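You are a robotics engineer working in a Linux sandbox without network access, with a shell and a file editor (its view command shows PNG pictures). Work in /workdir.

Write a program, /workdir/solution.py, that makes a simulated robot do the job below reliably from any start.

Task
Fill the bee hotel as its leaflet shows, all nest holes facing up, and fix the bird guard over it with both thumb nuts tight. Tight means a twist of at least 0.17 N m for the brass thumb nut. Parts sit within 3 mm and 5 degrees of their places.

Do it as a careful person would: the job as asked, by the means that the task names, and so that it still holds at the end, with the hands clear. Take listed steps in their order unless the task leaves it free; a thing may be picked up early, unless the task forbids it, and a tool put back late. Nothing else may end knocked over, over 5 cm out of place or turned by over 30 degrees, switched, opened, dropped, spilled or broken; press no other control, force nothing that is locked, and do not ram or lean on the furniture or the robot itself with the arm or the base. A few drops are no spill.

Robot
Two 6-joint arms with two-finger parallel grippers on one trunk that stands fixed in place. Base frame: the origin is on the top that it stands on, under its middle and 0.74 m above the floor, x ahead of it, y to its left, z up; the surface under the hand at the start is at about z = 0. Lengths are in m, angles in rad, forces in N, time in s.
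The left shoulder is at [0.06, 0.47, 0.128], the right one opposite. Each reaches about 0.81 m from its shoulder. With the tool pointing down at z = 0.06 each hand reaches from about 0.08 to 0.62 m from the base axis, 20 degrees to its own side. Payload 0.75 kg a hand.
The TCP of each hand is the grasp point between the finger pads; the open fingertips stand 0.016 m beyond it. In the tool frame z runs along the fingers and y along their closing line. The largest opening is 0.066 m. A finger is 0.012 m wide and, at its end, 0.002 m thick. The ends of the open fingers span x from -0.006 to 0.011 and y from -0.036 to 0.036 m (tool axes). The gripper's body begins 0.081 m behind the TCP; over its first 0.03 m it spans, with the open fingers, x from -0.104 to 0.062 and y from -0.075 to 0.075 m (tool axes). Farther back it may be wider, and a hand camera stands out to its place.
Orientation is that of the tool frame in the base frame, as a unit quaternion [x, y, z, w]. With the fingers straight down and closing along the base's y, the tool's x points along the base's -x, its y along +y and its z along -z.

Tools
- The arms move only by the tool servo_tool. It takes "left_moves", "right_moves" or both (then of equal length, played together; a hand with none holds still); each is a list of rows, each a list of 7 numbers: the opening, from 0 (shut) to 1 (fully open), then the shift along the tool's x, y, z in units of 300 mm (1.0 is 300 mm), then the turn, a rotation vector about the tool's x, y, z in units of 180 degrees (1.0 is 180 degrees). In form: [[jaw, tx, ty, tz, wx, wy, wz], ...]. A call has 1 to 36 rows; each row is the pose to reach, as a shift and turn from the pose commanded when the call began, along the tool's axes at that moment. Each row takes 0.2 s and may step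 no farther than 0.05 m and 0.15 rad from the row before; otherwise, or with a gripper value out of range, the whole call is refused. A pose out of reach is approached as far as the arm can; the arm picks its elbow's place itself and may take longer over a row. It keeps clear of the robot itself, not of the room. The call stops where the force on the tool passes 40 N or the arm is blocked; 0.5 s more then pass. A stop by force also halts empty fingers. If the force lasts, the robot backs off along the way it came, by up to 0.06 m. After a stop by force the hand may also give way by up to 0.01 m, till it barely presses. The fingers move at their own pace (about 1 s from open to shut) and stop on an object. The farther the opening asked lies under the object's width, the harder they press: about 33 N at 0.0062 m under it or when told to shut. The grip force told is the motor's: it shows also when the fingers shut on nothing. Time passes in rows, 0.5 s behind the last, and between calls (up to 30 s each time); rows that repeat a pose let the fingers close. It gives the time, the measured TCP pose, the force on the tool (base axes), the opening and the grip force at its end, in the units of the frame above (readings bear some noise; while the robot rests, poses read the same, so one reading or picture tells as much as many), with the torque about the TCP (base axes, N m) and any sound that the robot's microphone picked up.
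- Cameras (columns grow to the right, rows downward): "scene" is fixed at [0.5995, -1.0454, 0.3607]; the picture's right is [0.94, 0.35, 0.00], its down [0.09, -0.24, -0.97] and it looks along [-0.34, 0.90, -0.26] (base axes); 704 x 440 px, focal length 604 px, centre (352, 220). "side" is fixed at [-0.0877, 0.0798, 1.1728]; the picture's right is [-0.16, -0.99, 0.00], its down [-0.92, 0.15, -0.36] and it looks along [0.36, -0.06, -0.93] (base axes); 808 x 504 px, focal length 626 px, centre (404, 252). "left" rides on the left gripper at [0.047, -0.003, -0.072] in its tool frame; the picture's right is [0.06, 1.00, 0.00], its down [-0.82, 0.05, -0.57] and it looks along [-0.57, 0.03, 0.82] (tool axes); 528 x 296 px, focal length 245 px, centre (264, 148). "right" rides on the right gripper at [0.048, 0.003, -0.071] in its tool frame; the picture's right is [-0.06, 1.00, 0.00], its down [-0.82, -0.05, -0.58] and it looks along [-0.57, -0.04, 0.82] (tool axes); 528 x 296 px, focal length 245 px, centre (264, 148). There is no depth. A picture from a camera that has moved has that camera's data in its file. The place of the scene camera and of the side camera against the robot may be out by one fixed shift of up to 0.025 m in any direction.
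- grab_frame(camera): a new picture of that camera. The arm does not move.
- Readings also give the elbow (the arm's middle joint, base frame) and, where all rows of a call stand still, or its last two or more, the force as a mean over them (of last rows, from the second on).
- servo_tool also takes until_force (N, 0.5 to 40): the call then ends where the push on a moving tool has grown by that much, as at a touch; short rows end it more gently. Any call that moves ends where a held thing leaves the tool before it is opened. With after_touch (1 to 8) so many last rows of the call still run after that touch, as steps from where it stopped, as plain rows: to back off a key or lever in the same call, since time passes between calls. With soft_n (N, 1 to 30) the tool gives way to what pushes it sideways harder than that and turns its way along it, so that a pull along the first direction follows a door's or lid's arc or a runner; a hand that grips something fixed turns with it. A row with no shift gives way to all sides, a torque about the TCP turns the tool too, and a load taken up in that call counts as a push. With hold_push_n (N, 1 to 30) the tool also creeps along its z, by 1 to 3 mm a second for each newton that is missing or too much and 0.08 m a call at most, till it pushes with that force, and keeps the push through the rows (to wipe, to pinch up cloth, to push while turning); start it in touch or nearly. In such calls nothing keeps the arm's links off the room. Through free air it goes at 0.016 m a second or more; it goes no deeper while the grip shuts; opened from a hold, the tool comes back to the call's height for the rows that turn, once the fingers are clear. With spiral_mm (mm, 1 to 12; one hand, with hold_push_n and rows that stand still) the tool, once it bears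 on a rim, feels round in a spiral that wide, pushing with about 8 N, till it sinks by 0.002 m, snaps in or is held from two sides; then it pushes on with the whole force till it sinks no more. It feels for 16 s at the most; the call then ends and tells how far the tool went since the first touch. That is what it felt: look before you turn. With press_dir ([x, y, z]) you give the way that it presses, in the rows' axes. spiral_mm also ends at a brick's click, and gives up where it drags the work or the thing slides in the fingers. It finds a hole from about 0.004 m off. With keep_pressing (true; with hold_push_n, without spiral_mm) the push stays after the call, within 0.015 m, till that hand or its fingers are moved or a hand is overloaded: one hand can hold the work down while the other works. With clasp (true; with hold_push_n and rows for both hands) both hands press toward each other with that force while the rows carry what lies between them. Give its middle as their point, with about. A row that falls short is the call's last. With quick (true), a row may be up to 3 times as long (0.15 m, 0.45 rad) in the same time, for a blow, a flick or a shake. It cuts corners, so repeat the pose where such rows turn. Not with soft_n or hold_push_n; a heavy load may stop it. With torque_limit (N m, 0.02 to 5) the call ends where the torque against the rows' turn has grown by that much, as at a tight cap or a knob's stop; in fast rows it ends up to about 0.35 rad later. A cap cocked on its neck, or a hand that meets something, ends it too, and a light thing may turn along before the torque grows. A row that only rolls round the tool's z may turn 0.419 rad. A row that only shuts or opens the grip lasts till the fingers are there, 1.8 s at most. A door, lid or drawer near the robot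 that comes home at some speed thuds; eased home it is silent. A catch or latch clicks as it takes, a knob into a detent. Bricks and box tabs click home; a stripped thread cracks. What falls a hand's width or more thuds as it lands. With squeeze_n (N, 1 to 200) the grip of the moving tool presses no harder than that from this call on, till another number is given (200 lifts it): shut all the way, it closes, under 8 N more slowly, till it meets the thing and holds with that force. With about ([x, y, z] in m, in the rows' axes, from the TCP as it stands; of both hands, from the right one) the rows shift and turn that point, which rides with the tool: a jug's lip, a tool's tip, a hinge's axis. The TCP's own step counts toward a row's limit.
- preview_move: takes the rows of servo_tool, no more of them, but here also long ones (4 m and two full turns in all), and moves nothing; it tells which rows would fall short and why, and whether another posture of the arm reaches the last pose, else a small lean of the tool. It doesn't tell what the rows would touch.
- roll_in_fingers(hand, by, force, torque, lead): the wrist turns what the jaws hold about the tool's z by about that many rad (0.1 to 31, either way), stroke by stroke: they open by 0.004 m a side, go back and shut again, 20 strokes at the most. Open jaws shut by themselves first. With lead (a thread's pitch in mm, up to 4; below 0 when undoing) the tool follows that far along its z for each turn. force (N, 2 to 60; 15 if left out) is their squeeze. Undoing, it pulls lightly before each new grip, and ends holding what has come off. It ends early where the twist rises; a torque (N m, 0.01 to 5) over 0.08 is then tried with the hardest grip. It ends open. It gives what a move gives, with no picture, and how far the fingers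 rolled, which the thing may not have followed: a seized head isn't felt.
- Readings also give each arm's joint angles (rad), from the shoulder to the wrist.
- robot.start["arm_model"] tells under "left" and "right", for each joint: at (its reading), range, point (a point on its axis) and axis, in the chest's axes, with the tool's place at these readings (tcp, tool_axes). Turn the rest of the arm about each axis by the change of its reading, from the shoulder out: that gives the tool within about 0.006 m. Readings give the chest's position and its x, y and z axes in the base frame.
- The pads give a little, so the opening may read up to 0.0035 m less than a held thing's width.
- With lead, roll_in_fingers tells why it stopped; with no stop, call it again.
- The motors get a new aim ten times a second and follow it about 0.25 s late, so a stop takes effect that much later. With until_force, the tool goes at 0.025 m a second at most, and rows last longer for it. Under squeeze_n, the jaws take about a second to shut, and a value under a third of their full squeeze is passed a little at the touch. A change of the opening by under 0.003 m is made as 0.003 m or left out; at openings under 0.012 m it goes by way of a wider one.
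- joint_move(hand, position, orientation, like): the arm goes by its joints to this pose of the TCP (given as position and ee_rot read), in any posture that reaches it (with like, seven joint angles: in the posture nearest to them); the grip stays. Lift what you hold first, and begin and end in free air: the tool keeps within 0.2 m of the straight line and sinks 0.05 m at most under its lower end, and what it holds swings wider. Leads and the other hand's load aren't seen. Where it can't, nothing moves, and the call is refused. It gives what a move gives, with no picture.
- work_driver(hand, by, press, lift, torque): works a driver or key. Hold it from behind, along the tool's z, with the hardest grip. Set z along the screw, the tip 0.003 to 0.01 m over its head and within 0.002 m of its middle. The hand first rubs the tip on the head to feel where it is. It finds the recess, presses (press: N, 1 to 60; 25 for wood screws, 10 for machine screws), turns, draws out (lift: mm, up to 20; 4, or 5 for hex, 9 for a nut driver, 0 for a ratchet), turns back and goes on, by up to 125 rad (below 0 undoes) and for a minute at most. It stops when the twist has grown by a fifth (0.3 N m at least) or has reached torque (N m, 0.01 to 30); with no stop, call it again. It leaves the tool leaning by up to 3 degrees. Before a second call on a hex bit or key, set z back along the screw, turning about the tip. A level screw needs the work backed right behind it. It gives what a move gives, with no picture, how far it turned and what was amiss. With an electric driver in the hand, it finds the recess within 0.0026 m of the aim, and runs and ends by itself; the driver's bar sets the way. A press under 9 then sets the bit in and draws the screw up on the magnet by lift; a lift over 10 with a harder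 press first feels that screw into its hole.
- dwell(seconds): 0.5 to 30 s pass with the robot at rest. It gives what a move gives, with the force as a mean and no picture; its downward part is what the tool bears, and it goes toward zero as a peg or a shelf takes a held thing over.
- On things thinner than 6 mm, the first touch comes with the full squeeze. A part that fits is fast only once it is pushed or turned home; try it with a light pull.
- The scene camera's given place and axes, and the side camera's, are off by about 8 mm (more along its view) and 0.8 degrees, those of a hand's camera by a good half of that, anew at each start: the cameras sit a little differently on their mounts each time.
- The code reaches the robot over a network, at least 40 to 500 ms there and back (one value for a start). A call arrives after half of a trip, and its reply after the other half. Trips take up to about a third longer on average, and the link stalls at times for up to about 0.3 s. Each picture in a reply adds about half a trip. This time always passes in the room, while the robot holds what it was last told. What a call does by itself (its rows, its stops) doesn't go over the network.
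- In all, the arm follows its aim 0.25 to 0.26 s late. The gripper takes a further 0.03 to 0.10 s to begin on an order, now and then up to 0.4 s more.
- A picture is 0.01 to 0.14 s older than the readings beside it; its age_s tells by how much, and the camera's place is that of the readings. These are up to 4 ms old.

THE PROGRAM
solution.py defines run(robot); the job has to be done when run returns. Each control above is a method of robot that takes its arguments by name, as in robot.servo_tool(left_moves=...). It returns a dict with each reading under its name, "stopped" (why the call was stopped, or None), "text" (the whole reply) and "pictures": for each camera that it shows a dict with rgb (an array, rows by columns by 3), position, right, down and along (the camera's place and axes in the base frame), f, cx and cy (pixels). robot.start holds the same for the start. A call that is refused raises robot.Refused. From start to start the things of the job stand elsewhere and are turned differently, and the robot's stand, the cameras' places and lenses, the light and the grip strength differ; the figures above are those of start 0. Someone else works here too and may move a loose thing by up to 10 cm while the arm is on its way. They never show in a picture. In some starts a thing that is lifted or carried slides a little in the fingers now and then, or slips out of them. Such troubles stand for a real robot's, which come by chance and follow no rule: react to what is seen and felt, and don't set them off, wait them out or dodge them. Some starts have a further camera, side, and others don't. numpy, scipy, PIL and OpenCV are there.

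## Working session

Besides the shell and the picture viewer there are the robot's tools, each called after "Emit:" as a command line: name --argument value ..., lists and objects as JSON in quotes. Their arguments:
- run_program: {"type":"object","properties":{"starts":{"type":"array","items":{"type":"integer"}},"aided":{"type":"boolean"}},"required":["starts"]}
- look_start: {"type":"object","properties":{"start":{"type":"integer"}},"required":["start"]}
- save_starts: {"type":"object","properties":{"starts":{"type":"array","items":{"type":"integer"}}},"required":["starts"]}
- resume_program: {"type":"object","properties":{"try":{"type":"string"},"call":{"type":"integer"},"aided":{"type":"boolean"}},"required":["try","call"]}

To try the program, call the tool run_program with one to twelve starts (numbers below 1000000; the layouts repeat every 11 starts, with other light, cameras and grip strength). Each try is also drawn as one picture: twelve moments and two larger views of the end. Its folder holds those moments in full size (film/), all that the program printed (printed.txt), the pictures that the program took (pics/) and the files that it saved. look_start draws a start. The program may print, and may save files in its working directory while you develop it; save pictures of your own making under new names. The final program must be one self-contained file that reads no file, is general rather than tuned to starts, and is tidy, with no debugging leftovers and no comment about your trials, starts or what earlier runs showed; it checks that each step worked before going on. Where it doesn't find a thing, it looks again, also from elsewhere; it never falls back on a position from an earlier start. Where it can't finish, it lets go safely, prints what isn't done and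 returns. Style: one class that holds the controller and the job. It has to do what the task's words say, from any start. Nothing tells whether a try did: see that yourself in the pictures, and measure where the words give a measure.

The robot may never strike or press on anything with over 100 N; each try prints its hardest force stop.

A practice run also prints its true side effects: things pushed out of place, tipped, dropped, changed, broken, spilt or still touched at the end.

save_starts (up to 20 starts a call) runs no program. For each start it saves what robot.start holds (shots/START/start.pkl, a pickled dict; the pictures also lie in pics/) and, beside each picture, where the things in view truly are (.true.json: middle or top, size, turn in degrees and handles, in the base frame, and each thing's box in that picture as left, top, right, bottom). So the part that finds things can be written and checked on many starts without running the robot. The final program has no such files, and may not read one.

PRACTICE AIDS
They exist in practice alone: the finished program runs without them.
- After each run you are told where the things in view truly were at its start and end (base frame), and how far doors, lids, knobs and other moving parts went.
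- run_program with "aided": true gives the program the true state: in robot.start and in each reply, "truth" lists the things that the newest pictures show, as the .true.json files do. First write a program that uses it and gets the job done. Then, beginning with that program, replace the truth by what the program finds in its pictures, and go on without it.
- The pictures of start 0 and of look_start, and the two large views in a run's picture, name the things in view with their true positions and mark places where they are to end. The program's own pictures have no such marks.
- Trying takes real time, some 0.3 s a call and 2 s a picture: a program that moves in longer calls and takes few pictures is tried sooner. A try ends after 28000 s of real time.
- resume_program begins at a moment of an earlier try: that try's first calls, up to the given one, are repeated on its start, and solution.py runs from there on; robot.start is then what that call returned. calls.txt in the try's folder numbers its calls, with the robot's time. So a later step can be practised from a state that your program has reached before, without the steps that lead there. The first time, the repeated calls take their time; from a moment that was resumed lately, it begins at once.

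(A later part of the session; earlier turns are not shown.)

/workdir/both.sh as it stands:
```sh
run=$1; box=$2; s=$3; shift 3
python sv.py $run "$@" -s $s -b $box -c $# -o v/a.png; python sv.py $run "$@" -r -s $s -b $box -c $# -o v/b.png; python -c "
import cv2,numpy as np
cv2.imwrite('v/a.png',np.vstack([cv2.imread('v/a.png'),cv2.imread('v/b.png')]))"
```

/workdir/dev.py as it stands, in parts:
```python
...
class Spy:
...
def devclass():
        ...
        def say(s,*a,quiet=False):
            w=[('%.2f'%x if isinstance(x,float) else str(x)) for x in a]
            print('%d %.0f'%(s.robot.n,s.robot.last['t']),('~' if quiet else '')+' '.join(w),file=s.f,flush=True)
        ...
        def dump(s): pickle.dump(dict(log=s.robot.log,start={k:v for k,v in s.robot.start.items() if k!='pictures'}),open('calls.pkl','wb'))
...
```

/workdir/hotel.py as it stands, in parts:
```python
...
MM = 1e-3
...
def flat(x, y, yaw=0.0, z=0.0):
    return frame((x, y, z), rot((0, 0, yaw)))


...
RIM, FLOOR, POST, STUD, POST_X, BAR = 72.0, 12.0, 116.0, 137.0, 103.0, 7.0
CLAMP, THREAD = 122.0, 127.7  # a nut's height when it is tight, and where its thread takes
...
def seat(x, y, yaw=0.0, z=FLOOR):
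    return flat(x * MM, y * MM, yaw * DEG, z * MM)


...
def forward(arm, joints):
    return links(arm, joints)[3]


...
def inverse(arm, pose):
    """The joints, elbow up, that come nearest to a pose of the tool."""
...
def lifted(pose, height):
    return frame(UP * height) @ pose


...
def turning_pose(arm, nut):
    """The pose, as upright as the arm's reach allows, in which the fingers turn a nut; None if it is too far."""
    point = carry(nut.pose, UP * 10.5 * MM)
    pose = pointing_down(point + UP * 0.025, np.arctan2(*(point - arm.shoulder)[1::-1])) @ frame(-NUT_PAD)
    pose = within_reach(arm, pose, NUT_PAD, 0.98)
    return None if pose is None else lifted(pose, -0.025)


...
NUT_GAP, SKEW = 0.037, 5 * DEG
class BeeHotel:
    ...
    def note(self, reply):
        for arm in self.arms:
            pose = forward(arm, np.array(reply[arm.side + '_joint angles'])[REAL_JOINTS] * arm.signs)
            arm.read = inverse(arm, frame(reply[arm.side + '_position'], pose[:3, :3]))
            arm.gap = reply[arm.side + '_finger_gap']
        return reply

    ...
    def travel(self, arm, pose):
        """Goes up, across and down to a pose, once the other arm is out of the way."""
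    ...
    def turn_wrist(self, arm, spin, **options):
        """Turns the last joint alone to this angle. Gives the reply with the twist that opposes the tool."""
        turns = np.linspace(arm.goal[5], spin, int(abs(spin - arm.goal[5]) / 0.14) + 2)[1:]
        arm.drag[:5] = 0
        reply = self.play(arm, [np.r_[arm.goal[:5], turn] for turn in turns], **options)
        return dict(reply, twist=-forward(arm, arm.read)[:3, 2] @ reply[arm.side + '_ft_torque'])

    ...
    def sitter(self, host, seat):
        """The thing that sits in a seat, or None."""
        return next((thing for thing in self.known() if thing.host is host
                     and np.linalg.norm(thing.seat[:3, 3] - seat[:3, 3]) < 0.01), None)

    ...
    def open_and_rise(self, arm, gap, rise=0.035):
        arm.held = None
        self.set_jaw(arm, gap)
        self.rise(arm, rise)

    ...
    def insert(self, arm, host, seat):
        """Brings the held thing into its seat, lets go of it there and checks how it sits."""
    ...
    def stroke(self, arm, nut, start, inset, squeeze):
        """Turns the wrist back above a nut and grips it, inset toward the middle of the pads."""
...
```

View /workdir/v/a.png

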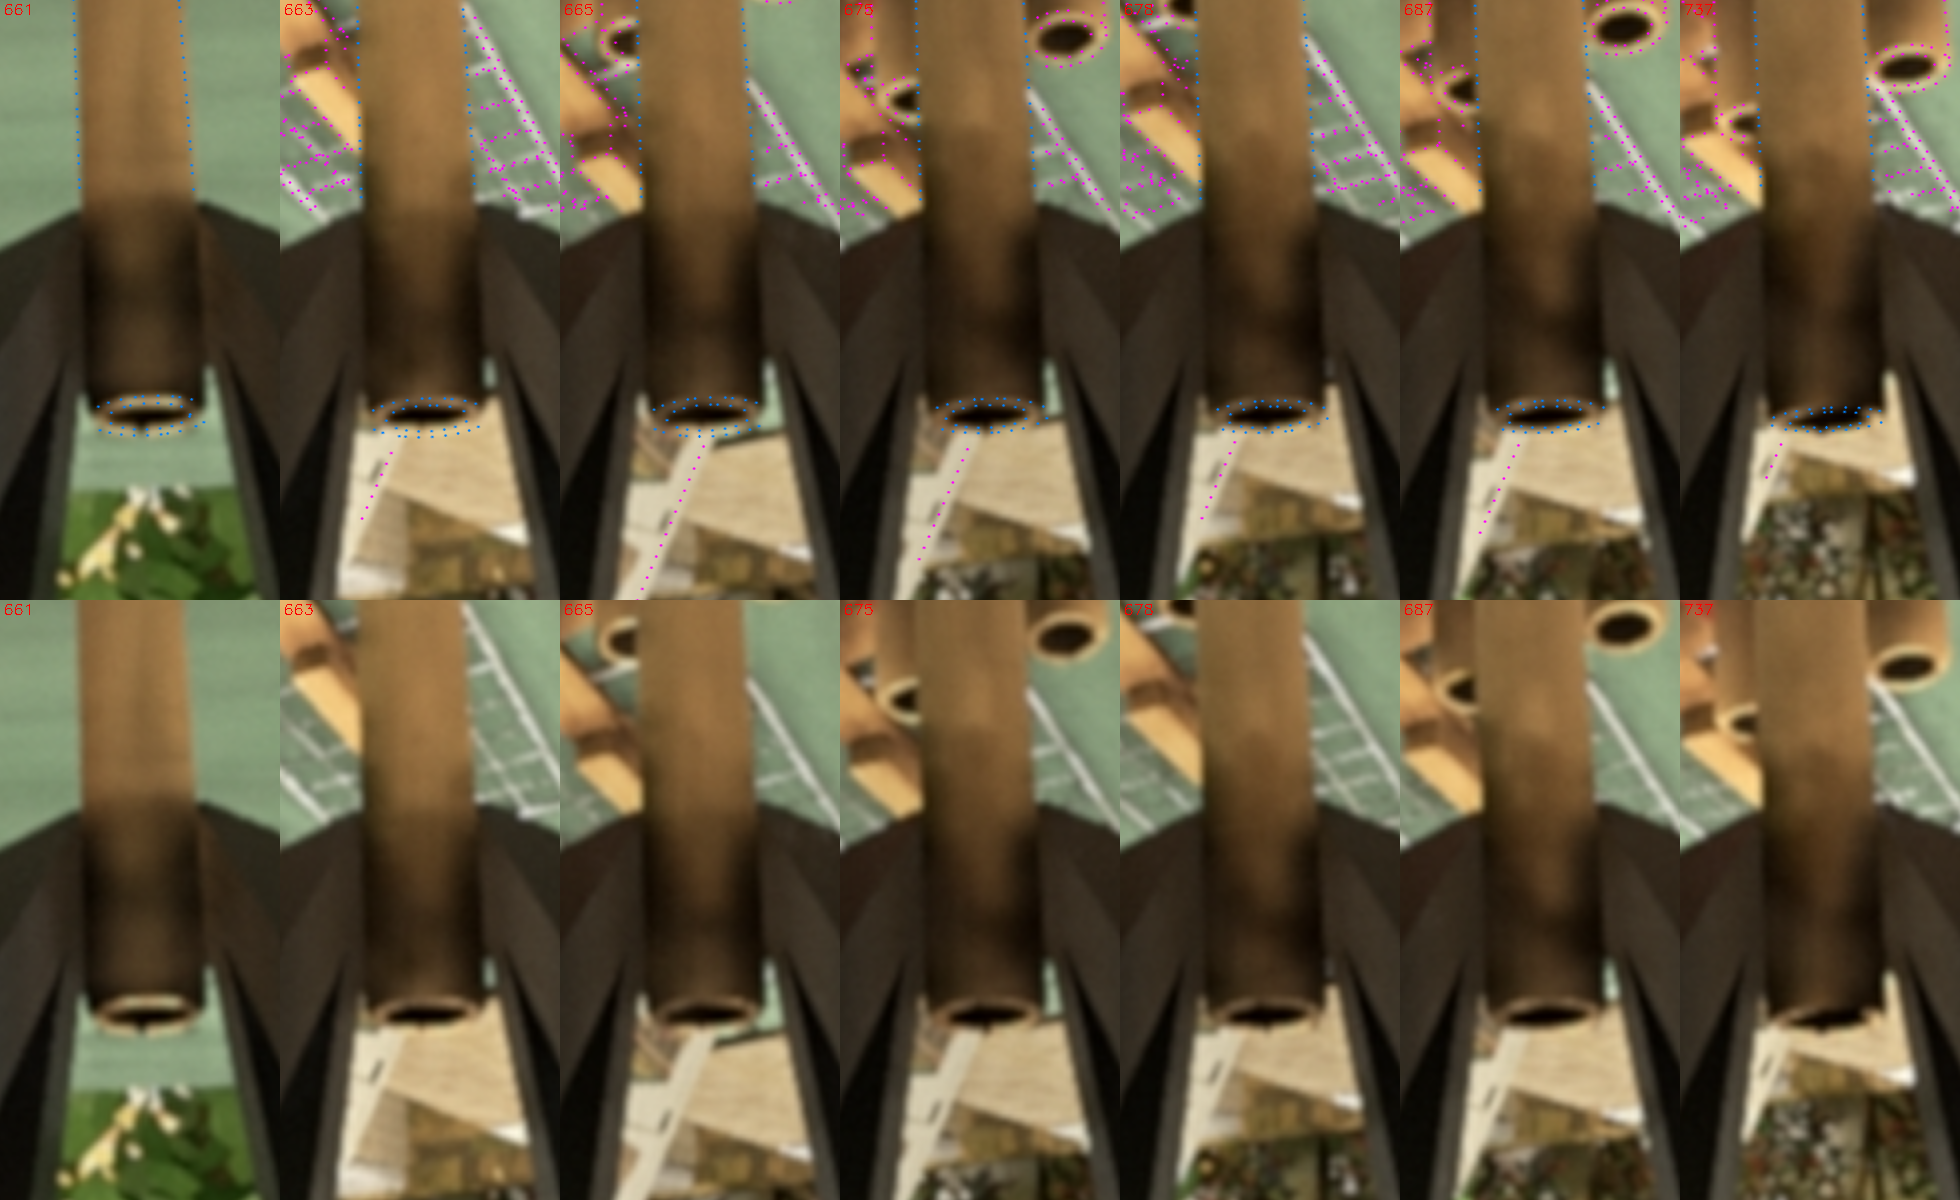

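```bash
cd /workdir; sh both.sh 021_start20 225,0,305,130 3.5 661 663 665 675 678 687 737
```

```text
(no output)
```

View /workdir/v/a.png

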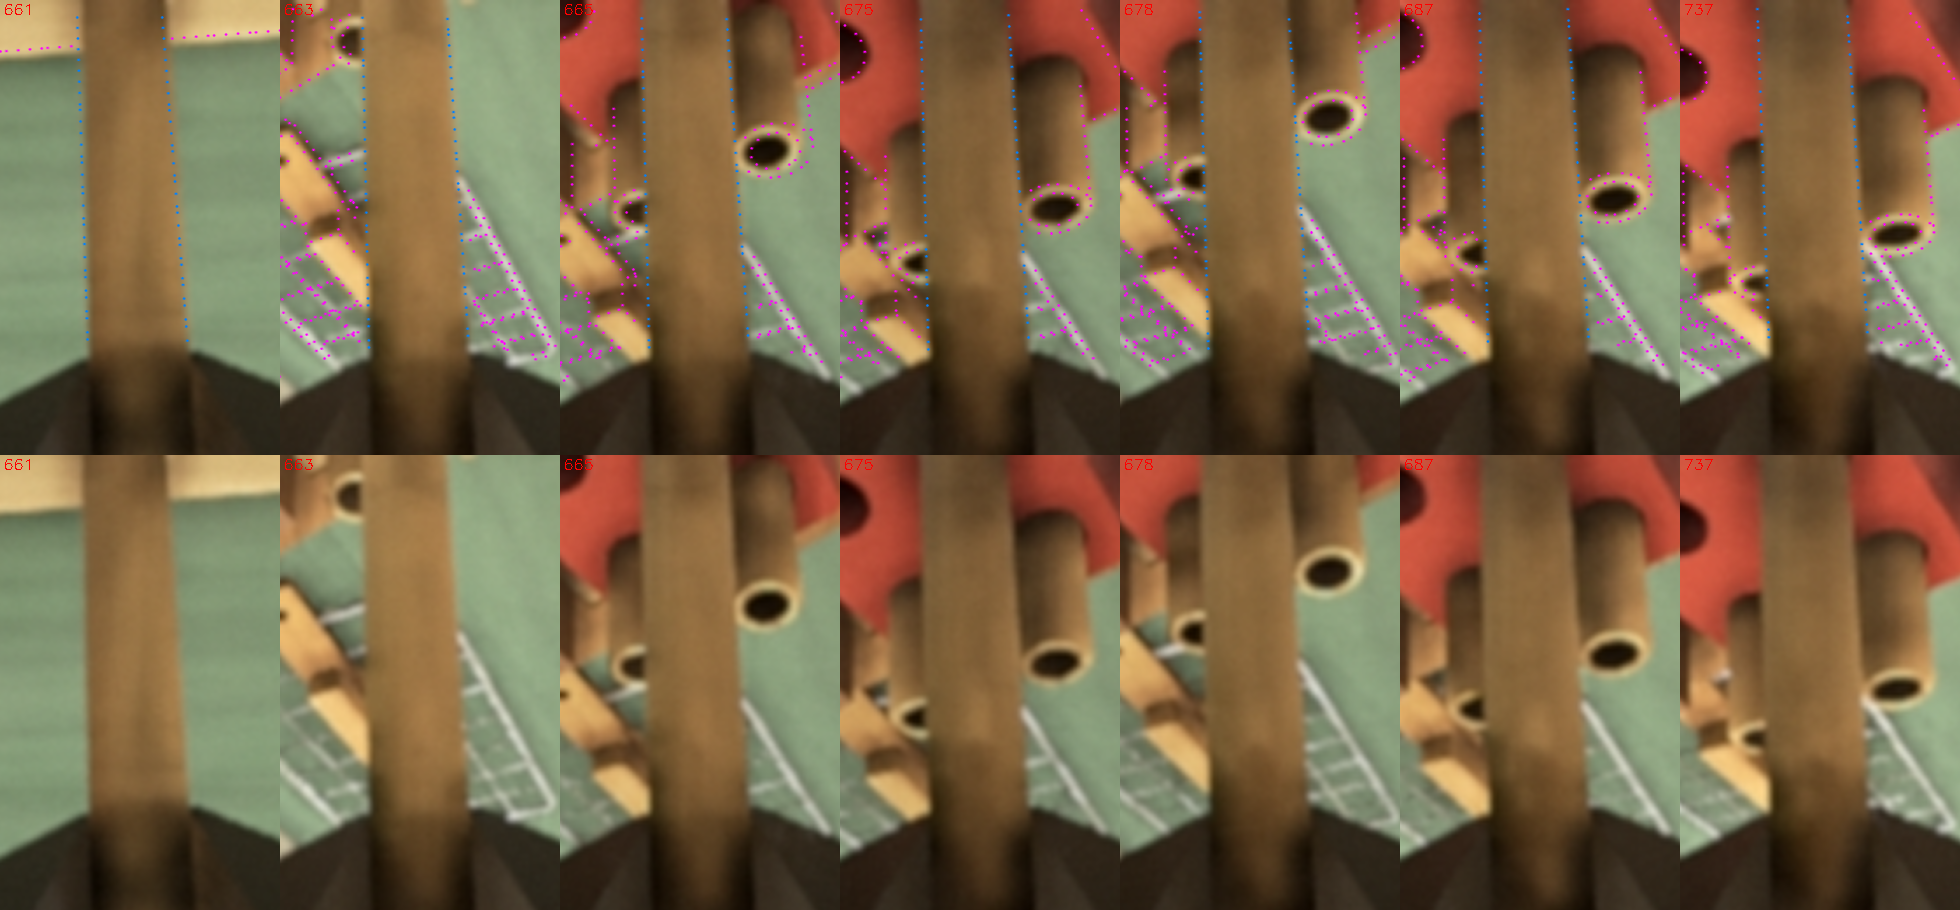

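```bash
cd /workdir; cat > seg.sh <<'E'
awk -v a=$2 -v b=$3 '$1>=a && $1<=b' runs/$1/log.txt | grep -E "${4:-dipped|STEP|bottom|BLOCKED|down}" | cut -c1-140 | sed 's/  */ /g; s/\[ /[/g'
E
sh seg.sh 021_start21 701 824; echo; sh seg.sh 021_start22 200 264; echo; sh seg.sh 021_start17 109 198; echo; sh seg.sh 021_start22 652 722
```

```text
701 1334 STEP guard left lean 20 cost 1.1 goal [0.39 -0.01 0.12]
722 1376 dipped 0.83 [-0.15 -0.58 0.14 0.1 -0.09]
731 1392 dipped 1.51 [-0.16 -0.74 0.02 -0.13 0.08]
741 1411 dipped 0.72 [-0.96 -0.74 0.04 -0.17 0.24]
749 1425 dipped 1.91 [1.27 -0.29 -0.12 -0.03 -0.06]
760 1447 dipped -0.22 [-0.62 -1.36 0.11 0.02 0.24]
766 1456 dipped -4.98 [-0.02 0.27 0.31 -0.4 0.13]
767 1458 ~ down 7 [-0.21 0.31 4.52 -0.37 0.44 -0.31] [15.7, -20.5, 1.8]
768 1460 ~ down -2 [-0.82 0.88 8.07 -0.35 0.68 -0.6 ] [11.5, -16.3, 3.0]
768 1460 BLOCKED at -1.50
774 1469 dipped 0.91 [-1.53 -0.32 0.03 -0.12 -0. ]
787 1496 dipped -3.65 [1.56 0.02 0.15 -0.31 0.08]
788 1499 ~ down 11 [-0.48 0.41 4.59 -0.39 0.17 -0.2 ] [15.5, -20.5, 3.8]
789 1500 ~ down 5 [-0.66 0.46 4.26 -0.56 0.3 -0.27] [15.4, -19.1, 2.8]
790 1502 ~ down -2 [-0.38 1.09 5.45 -0.46 0.31 -0.58] [14.3, -18.5, 2.8]
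791 1502 bottom -1.50 4.28
803 1527 dipped -0.31 [-0.65 -1.67 -0.03 0.11 -0.03]
819 1563 dipped -5.96 [1.64 1.23 0.46 -0.83 -0.12]
820 1566 ~ down 7 [-0.44 0.66 4.4 -0.16 0.16 -0.57] [15.1, -19.5, 3.1]
821 1568 ~ down -2 [-0.07 0.77 1.87 -0.36 0.26 -0.51] [16.0, -20.0, 2.5]
822 1568 bottom -1.50 0.67

200 345 STEP loft left lean 28 cost 1.4 goal [0.41 -0.01 0.01]
225 388 dipped -5.37 [0.55 -1.82 -0.19 0.52 0.17]
226 390 ~ down 69 [2.01 -1.9 5.2 0.26 -0.16 -0.26] [11.2, -20.9, 3.4]
227 392 ~ down 60 [2.51 -1.75 6.38 0.35 -0.56 -0.06] [-2.5, 4.3, -2.0]
227 392 BLOCKED at 60.13
233 399 dipped -5.25 [-0.35 -1.21 -0.19 0.56 0.15]
234 400 ~ down 69 [-0.29 -0.11 3.45 0.39 -0.07 -0.1 ] [13.8, -22.0, 3.6]
235 402 ~ down 60 [0.97 -0. 6.56 0.55 -0.44 -0.28] [5.4, -9.1, 5.0]
235 402 BLOCKED at 60.21
242 412 dipped -6.84 [0.19 -0.41 -0.38 0.74 -0.1 ]
243 413 ~ down 68 [1.4 -0.12 2.67 0.11 0.06 -0.21] [13.0, -22.3, 2.5]
244 415 ~ down 59 [1.03 -1.04 0.51 0.16 -0.03 -0.29] [9.4, -14.3, 6.6]
245 416 ~ down 50 [2.47 2.88 8.45 0.96 -0.88 -0.01] [7.0, -11.2, 15.7]
245 416 BLOCKED at 50.34
252 426 dipped -4.02 [-0.55 -1.39 -0.04 0.48 -0.05]
253 428 ~ down 70 [1.38 -0.78 3.82 0.14 -0.23 -0.3 ] [12.3, -22.1, 3.5]
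254 430 ~ down 61 [0.94 0.52 4.54 0.53 -0.53 0.12] [3.0, -5.5, 5.0]
255 431 ~ down 52 [-0.67 0.92 1.29 0.45 0.26 -0.21] [3.4, -4.8, 4.9]
256 433 ~ down 43 [-0.12 0.72 1.26 0.34 0.38 -0.18] [2.7, -3.9, 5.0]
257 434 ~ down 34 [-0.05 0.54 0.65 0.25 0.42 -0.27] [2.3, -5.2, 4.4]
258 436 ~ down 25 [-0.57 0.55 0.37 0.3 0.46 -0.38] [-0.1, -0.8, 4.1]
259 437 ~ down 16 [-0.24 0.47 -0.21 0.23 0.3 -0.44] [3.2, -4.3, 4.0]
260 439 ~ down 7 [0.07 0.26 1.32 0.19 0.2 -0.41] [1.8, -1.7, 5.3]
261 441 ~ down -2 [1.4 0.43 2.48 0.19 -0.06 -0.32] [3.0, -3.6, 5.6]
262 441 bottom -1.50 2.86

109 209 STEP short divider right lean 28 cost 3.8 goal [0.39 0.09 0.01]
136 265 dipped -3.44 [-0.68 0.57 0.11 -0.01 -0.1 ]
137 267 ~ down 48 [-0.6 -0.09 4.56 -0.16 -0.37 0.03] [19.4, 26.7, 3.2]
138 269 ~ down 40 [0.18 -0.29 4.09 -0.23 -0.51 -0.1 ] [7.5, 9.6, -1.8]
139 270 ~ down 32 [0.47 -0.31 8.06 -0.46 -0.68 -0.15] [7.6, 9.8, 5.2]
139 270 BLOCKED at 31.64
155 304 dipped -2.83 [-0.69 0.54 0.35 -0.06 0.08]
156 306 ~ down 49 [-0.16 -0.14 5.8 0.22 -0.26 0.02] [20.0, 26.2, 2.5]
156 306 BLOCKED at 48.73
162 313 dipped -4.98 [-0.05 -0.06 0.44 0.15 0.04]
163 315 ~ down 47 [-0.83 -0.32 6.47 -0.11 -0.2 -0.12] [10.0, 13.6, -0.6]
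163 315 BLOCKED at 46.88
177 343 dipped -3.59 [-0.71 -0.07 0.32 -0.08 -0.28]
178 345 ~ down 48 [0.64 -0.38 5.18 -0.09 -0.36 -0.15] [19.0, 25.2, 3.7]
179 347 ~ down 40 [0.17 -0.4 6.74 -0.29 -0.41 -0.12] [2.8, 2.4, -3.0]
179 347 BLOCKED at 39.81
188 362 dipped -7.02 [-0.62 0.73 0.46 -0.11 -0.09]
189 364 ~ down 45 [-0.13 -0.25 1.91 0.19 -0.07 -0.13] [3.3, 4.2, 6.5]
190 366 ~ down 37 [-0.48 -0.05 0.86 0.27 0.09 -0.24] [5.5, 5.2, 5.9]
191 367 ~ down 30 [-0.2 -0.22 -0.38 0.17 0.06 -0.11] [5.0, 7.6, 6.2]
192 369 ~ down 22 [0.39 -0.22 0.81 0.11 -0.02 -0.19] [-0.3, -0.6, 4.7]
193 370 ~ down 14 [0.22 0.62 -1.11 0.32 0.08 -0.17] [-6.5, -6.8, 1.5]
194 372 ~ down 6 [0.45 -0.24 2.86 0.18 -0.1 -0.1 ] [2.7, 2.4, 7.6]
195 373 ~ down -2 [0.67 -0.07 3.01 0.24 -0.12 -0.11] [3.3, 3.0, 6.9]
196 373 bottom -1.50 1.66

652 1050 STEP nut right lean 20 cost 2.1 goal [0.31 0.09 0.13]
677 1094 dipped 0.94 [1.36 0.63 0.2 -0.12 0.14]
685 1105 dipped -0.27 [-0.28 -0.09 -0.09 0.14 0.37]
691 1112 dipped 0.75 [1.41 0.98 0.12 -0.08 -0.02]
699 1123 dipped -0.32 [-0.25 -0.6 -0.29 0.99 -0.3 ]
708 1136 dipped 1.07 [1.14 0.71 -0.25 0.82 -0.23]
718 1152 dipped -8.42 [-0.44 -0.62 0.25 -0.4 -0.12]
719 1154 ~ down -2 [-0.43 -0.71 2.48 -0.21 0.3 -0. ] [-9.0, -19.9, -1.9]
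720 1154 bottom -1.50 1.11
```

```bash
cd /workdir; for s in 17 18 19 20 21 22; do echo == $s $(grep gripped runs/021_start$s/log.txt | tail -1); grep -E "twists|  nut " runs/021_start$s/log.txt | awk '/twists/{print; next} {printf "%s ", $4}' | sed 's/  */ /g; s/0\.\([0-9][0-9]\)/.\1/g' | cut -c1-200; echo; done
```

```text
== 17 906 1720 gripped 23.40 32.70
5.77 5.47 4.88 3.99 3.38 2.46 1.17 .50 -.49 894 1697 twists [.14 .21 .28 .29 .28]
-.89 4.72 3.59 2.51 2.31 .80 -.44 -1.42 .06 1043 1997 twists [.15 .13 0.1 .09 .03 .07 .17 .24 .29 .26 .26 0.3 .34]
-.21 

== 18 951 1759 gripped 23.50 32.90
5.19 4.66 4.43 847 1539 twists [-.04 -.03 0. -.03 -.03 -.02 .01 .05 .01 -0. -0. -0. .03 -0. .01 .02]
4.38 3.24 2.28 1.23 .34 -.48 -.13 938 1733 twists [.23 .28 0.3 0.3 ]
-.02 4.98 5.50 4.53 3.49 2.18 1.44 .46 -.73 .19 1100 2065 twists [.22 0.2 .19 .13 .13 .13 .14 .17 .25 .25 .33 .23 .35]
.03 

== 19 829 1502 gripped 23.20 33.30
4.82 4.02 3.39 2.33 1.74 .45 -.15 .15 816 1474 twists [ .13 .07 .08 .03 .02 -.02 .03 .11 .16 .16 .25 .28 0.3 .33]
-.12 5.70 4.84 3.87 3.34 2.14 1.60 .14 .18 961 1771 twists [.01 .07 .09 .19 .26 .26 .27 .33]
-.21 

== 20 984 1771 gripped 23.20 30.00
5.72 5.52 4.32 3.16 2.37 1.33 .43 -.17 969 1738 twists [.07 .16 .19 .27 .27 .28 0.3 ]
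-.35 6.13 4.97 4.23 2.68 2.29 2.24 1092 1973 twists [-.02 -.01 .02 -.04 -.01 -0. .02 -.01 .02 0. .01 .02 .02 0. .05 -.04]
2.03 .80 -.41 .11 1140 2067 twists [.15 .26 .29 .36]
-.02 

== 21 1039 1991 gripped 23.80 24.00
5.51 4.59 3.85 2.76 2.16 1.20 .30 .44 982 1914 twists [0.1 .15 .16 .14 .12 .11 .06 .03 .08 0.1 .15 .25 .25 .23 .29 .28]
.10 1004 1939 twists [.25 .22 .22 .18 .19 .18 .17 0.1 .07 .06 .04 .07 .09 .15 .21 .27]
.11 1026 1964 twists [.18 .22 .23 .23 .18 .17 .16 0.1 .06 .06 .07 .05 .04 .12 0.1 .21]
.20 5.52 4.75 4.53 1108 2120 twists [-.01 .01 .01 .02 0. .02 .04 -.01 -.01 .02 -.01 0. -.02 0. .02 .01]
3.86 2.89 2.19 1.01 -.04 -.72 -.06 1212 2337 twists [.23 0.2 .19 .17 .17 .13 .13 .13 .09 .07 .07 .08 .08 .16 .22 .24]
-.25 1234 2362 twists [.22 .22 .22 .18 .15 .15 .13 .08 .06 .08 .09 .03 .07 .13 .16 .23]
-.24 1256 2387 twists [ .27 .25 .22 .25 0.2 .16 .17 .15 0.1 .07 .11 .02 -.01 .04 .12 .19]
-.09 

== 22 854 1407 gripped 23.80 32.30
5.08 4.31 3.43 2.56 1.32 .72 -.37 .09 841 1383 twists [.26 .28 .24 0.2 0.2 .22 .14 .12 .06 .12 .17 .21 .27 .32 .36]
-.23 6.10 4.78 4.36 3.24 2.80 1.41 .28 .45 979 1647 twists [.15 .23 .23 .28 0.3 0.3 ]
.11 
```

```bash
cd /workdir; for r in runs/01[2-7]_start*; do echo $r $(grep gripped $r/log.txt | tail -1 | cut -d' ' -f6-) $(grep -E "NOTE twist" $r/log.txt | cut -d' ' -f5 | tr '\n' ' '); done 2>/dev/null | tail -12; grep CHECKPOINT runs/021_start21/log.txt | tail -3
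cat > solution.py <<'E'
import sys,traceback
sys.path.insert(0,'/workdir')
from hotel import *
from dev import *
def run(robot):
    Dev,resumed=devclass(); B=resumed(robot,'/workdir/runs/021_start21/state_20.pkl')
    try:
        arm=B.arms[0]; nut=B.sitter(B.case,seat(POST_X,0,0,CLAMP))
        B.travel(arm,lifted(turning_pose(arm,nut),0.02))
        def step(d):
            r=B.turn_wrist(arm,arm.goal[5]+d); B.say('T %.3f cmd %.4f q %.4f twist %.3f gap %.2f'%(d,inverse(arm,arm.aim)[5],arm.read[5],r['twist'],arm.gap*1e3)); return r['twist']
        def raw(d):
            arm.drag[5]=1; r=B.note(B.robot.servo_tool(left_moves=[[arm.jaw,0,0,0,0,0,d/np.pi]]*3)); arm.aim=arm.aim@flat(0,0,d); arm.goal=arm.goal+np.eye(6)[5]*d
            B.say('R %.3f q %.4f twist %.3f gap %.2f'%(d,arm.read[5],-forward(arm, arm.read)[:3, 2] @ r['left_ft_torque'],arm.gap*1e3))
        B.say('free')
        for d in [.03]*3+[-.004]*8+[.004]*8: raw(d)
        B.stroke(arm,nut,-0.25,3*MM,200)
        for i in range(22):
            if step(.03)>0.28 and i>2: break
        for d in [-.004]*16+[.004]*16: raw(d)
        B.open_and_rise(arm,NUT_GAP,0.016)
    except Exception: B.say('TROUBLE crash',traceback.format_exc())
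    B.dump()
E
```

```text
runs/012_start8 23.90 28.90
runs/013_start5 23.00 32.60
runs/014_start5
runs/015_start5
runs/016_start5 23.40 32.60 0.31 0.29
runs/017_start11 23.40 33.40 0.30 0.28
runs/017_start12 47.20 33.00
runs/017_start13 23.60 28.90 0.01 0.26 0.26 0.28 0.29
runs/017_start14 23.70 32.90 0.05 0.30 0.29
runs/017_start15 23.60 32.40 0.29 0.01 0.03 0.29
runs/017_start16 24.00 19.90 0.26 0.25 0.24
825 1572 CHECKPOINT 15 call 825
1027 1964 CHECKPOINT 16 call 1027
1257 2387 CHECKPOINT 20 call 1257
```

Emit:
resume_program --try "021_start21" --call 1257

```text
start 21: the program ran to its end; ended at 2490 s after 77 calls; force stops 0; side effects: none; picture: runs/022_start21/film.png
truly, at the start (base frame, m): bee hotel case middle [0.352, -0.012, 0.069], turned 95.0 degrees; long divider middle [0.153, 0.232, 0.03], turned -105.0 degrees; short divider middle [0.323, -0.235, 0.03], turned -90.0 degrees; short divider middle [0.321, -0.398, 0.03], turned -96.0 degrees; drilled oak block middle [0.568, -0.271, 0.04], turned -19.0 degrees; tube holder middle [0.254, -0.541, 0.038], turned 125.0 degrees; drilled birch log middle [0.147, -0.168, 0.04], turned 91.0 degrees; bamboo bundle middle [0.21, -0.414, 0.04], turned 144.0 degrees; drilled blue block middle [0.128, -0.086, 0.04], turned -171.0 degrees; reed bundle middle [0.387, -0.397, 0.04], turned -138.0 degrees; card nest tube middle [0.234, -0.217, 0.047], turned -78.0 degrees; card nest tube middle [0.243, -0.258, 0.047], turned -78.0 degrees; card nest tube middle [0.252, -0.3, 0.047], turned -78.0 degrees; card nest tube middle [0.261, -0.341, 0.047], turned -78.0 degrees; lacewing loft middle [0.33, 0.32, 0.042], turned -93.0 degrees; bird guard middle [0.446, 0.269, 0.01],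 turned -89.0 degrees
truly, at the end (base frame, m): bee hotel case middle [0.337, -0.011, 0.069], turned 94.0 degrees; long divider middle [0.376, -0.008, 0.042], turned -86.0 degrees; short divider middle [0.378, -0.04, 0.042], turned 3.0 degrees; short divider middle [0.374, 0.024, 0.042], turned -176.0 degrees; drilled oak block middle [0.412, -0.069, 0.052], turned 4.0 degrees; tube holder middle [0.409, -0.007, 0.05], turned 93.0 degrees; drilled birch log middle [0.403, 0.057, 0.052], turned 154.0 degrees; bamboo bundle middle [0.35, -0.075, 0.052], turned -87.0 degrees; drilled blue block middle [0.344, -0.01, 0.052], turned 94.0 degrees; reed bundle middle [0.341, 0.053, 0.052], turned -84.0 degrees; card nest tube middle [0.397, -0.02, 0.07], turned -88.0 degrees; card nest tube middle [0.421, -0.019, 0.07], turned -79.0 degrees; card nest tube middle [0.42, 0.006, 0.07], turned 9.0 degrees; card nest tube middle [0.395, 0.005, 0.07], turned -105.0 degrees; lacewing loft middle [0.27, -0.016, 0.054], turned 94.0 degrees; bird guard middle [0.376, -0.009, 0.126], turned -86.0 degrees
```

```bash
cd /workdir; grep -E " (R|T|free|TROUBLE)" runs/022_start21/log.txt | cut -d' ' -f3- | paste - - 
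```

```text
free	R 0.030 q 0.0119 twist 0.030 gap 37.50
R 0.030 q 0.0421 twist 0.040 gap 37.50	R 0.030 q 0.0710 twist 0.070 gap 37.50
R -0.004 q 0.0735 twist 0.050 gap 37.50	R -0.004 q 0.0734 twist 0.050 gap 37.50
R -0.004 q 0.0668 twist -0.010 gap 37.50	R -0.004 q 0.0657 twist -0.039 gap 37.50
R -0.004 q 0.0582 twist -0.020 gap 37.50	R -0.004 q 0.0580 twist -0.029 gap 37.50
R -0.004 q 0.0494 twist -0.009 gap 37.50	R -0.004 q 0.0492 twist 0.001 gap 37.50
R 0.004 q 0.0492 twist -0.019 gap 37.50	R 0.004 q 0.0492 twist -0.049 gap 37.50
R 0.004 q 0.0520 twist 0.051 gap 37.50	R 0.004 q 0.0517 twist 0.050 gap 37.50
R 0.004 q 0.0575 twist 0.041 gap 37.50	R 0.004 q 0.0625 twist 0.031 gap 37.50
R 0.004 q 0.0697 twist 0.060 gap 37.50	R 0.004 q 0.0729 twist 0.021 gap 37.50
T 0.030 cmd -0.2170 q -0.2381 twist 0.310 gap 23.50	T 0.030 cmd -0.1870 q -0.2141 twist 0.329 gap 23.50
T 0.030 cmd -0.1570 q -0.1806 twist 0.299 gap 23.50	T 0.030 cmd -0.1270 q -0.1478 twist 0.259 gap 23.80
T 0.030 cmd -0.0970 q -0.1185 twist 0.209 gap 24.00	T 0.030 cmd -0.0670 q -0.0857 twist 0.272 gap 24.00
T 0.030 cmd -0.0370 q -0.0499 twist 0.178 gap 24.00	T 0.030 cmd -0.0070 q -0.0221 twist 0.153 gap 24.00
T 0.030 cmd 0.0230 q 0.0110 twist 0.088 gap 24.00	T 0.030 cmd 0.0530 q 0.0389 twist 0.113 gap 24.00
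T 0.030 cmd 0.0830 q 0.0707 twist 0.148 gap 24.00	T 0.030 cmd 0.1130 q 0.1055 twist 0.059 gap 23.80
T 0.030 cmd 0.1430 q 0.1392 twist 0.084 gap 23.80	T 0.030 cmd 0.1730 q 0.1651 twist 0.128 gap 23.50
T 0.030 cmd 0.2030 q 0.1938 twist 0.160 gap 23.50	T 0.030 cmd 0.2330 q 0.2207 twist 0.209 gap 23.50
T 0.030 cmd 0.2630 q 0.2435 twist 0.219 gap 23.50	T 0.030 cmd 0.2930 q 0.2733 twist 0.311 gap 23.50
R -0.004 q 0.2773 twist 0.239 gap 23.50	R -0.004 q 0.2783 twist 0.168 gap 23.50
R -0.004 q 0.2782 twist 0.048 gap 23.50	R -0.004 q 0.2784 twist 0.071 gap 23.50
R -0.004 q 0.2784 twist -0.080 gap 23.50	R -0.004 q 0.2784 twist -0.059 gap 23.50
R -0.004 q 0.2774 twist -0.150 gap 23.50	R -0.004 q 0.2734 twist -0.150 gap 23.50
R -0.004 q 0.2704 twist -0.140 gap 23.50	R -0.004 q 0.2684 twist -0.160 gap 23.50
R -0.004 q 0.2644 twist -0.180 gap 23.50	R -0.004 q 0.2614 twist -0.169 gap 23.50
R -0.004 q 0.2596 twist -0.240 gap 23.50	R -0.004 q 0.2496 twist -0.240 gap 23.50
R -0.004 q 0.2456 twist -0.170 gap 23.50	R -0.004 q 0.2436 twist -0.100 gap 23.50
R 0.004 q 0.2436 twist -0.120 gap 23.50	R 0.004 q 0.2426 twist -0.152 gap 23.50
R 0.004 q 0.2426 twist 0.018 gap 23.50	R 0.004 q 0.2426 twist 0.018 gap 23.50
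R 0.004 q 0.2427 twist -0.007 gap 23.50	R 0.004 q 0.2426 twist 0.123 gap 23.50
R 0.004 q 0.2426 twist 0.129 gap 23.50	R 0.004 q 0.2457 twist 0.250 gap 23.50
R 0.004 q 0.2477 twist 0.230 gap 23.50	R 0.004 q 0.2527 twist 0.241 gap 23.50
R 0.004 q 0.2567 twist 0.281 gap 23.50	R 0.004 q 0.2617 twist 0.231 gap 23.50
R 0.004 q 0.2655 twist 0.240 gap 23.50	R 0.004 q 0.2658 twist 0.250 gap 23.50
R 0.004 q 0.2698 twist 0.261 gap 23.50	R 0.004 q 0.2736 twist 0.241 gap 23.50
```

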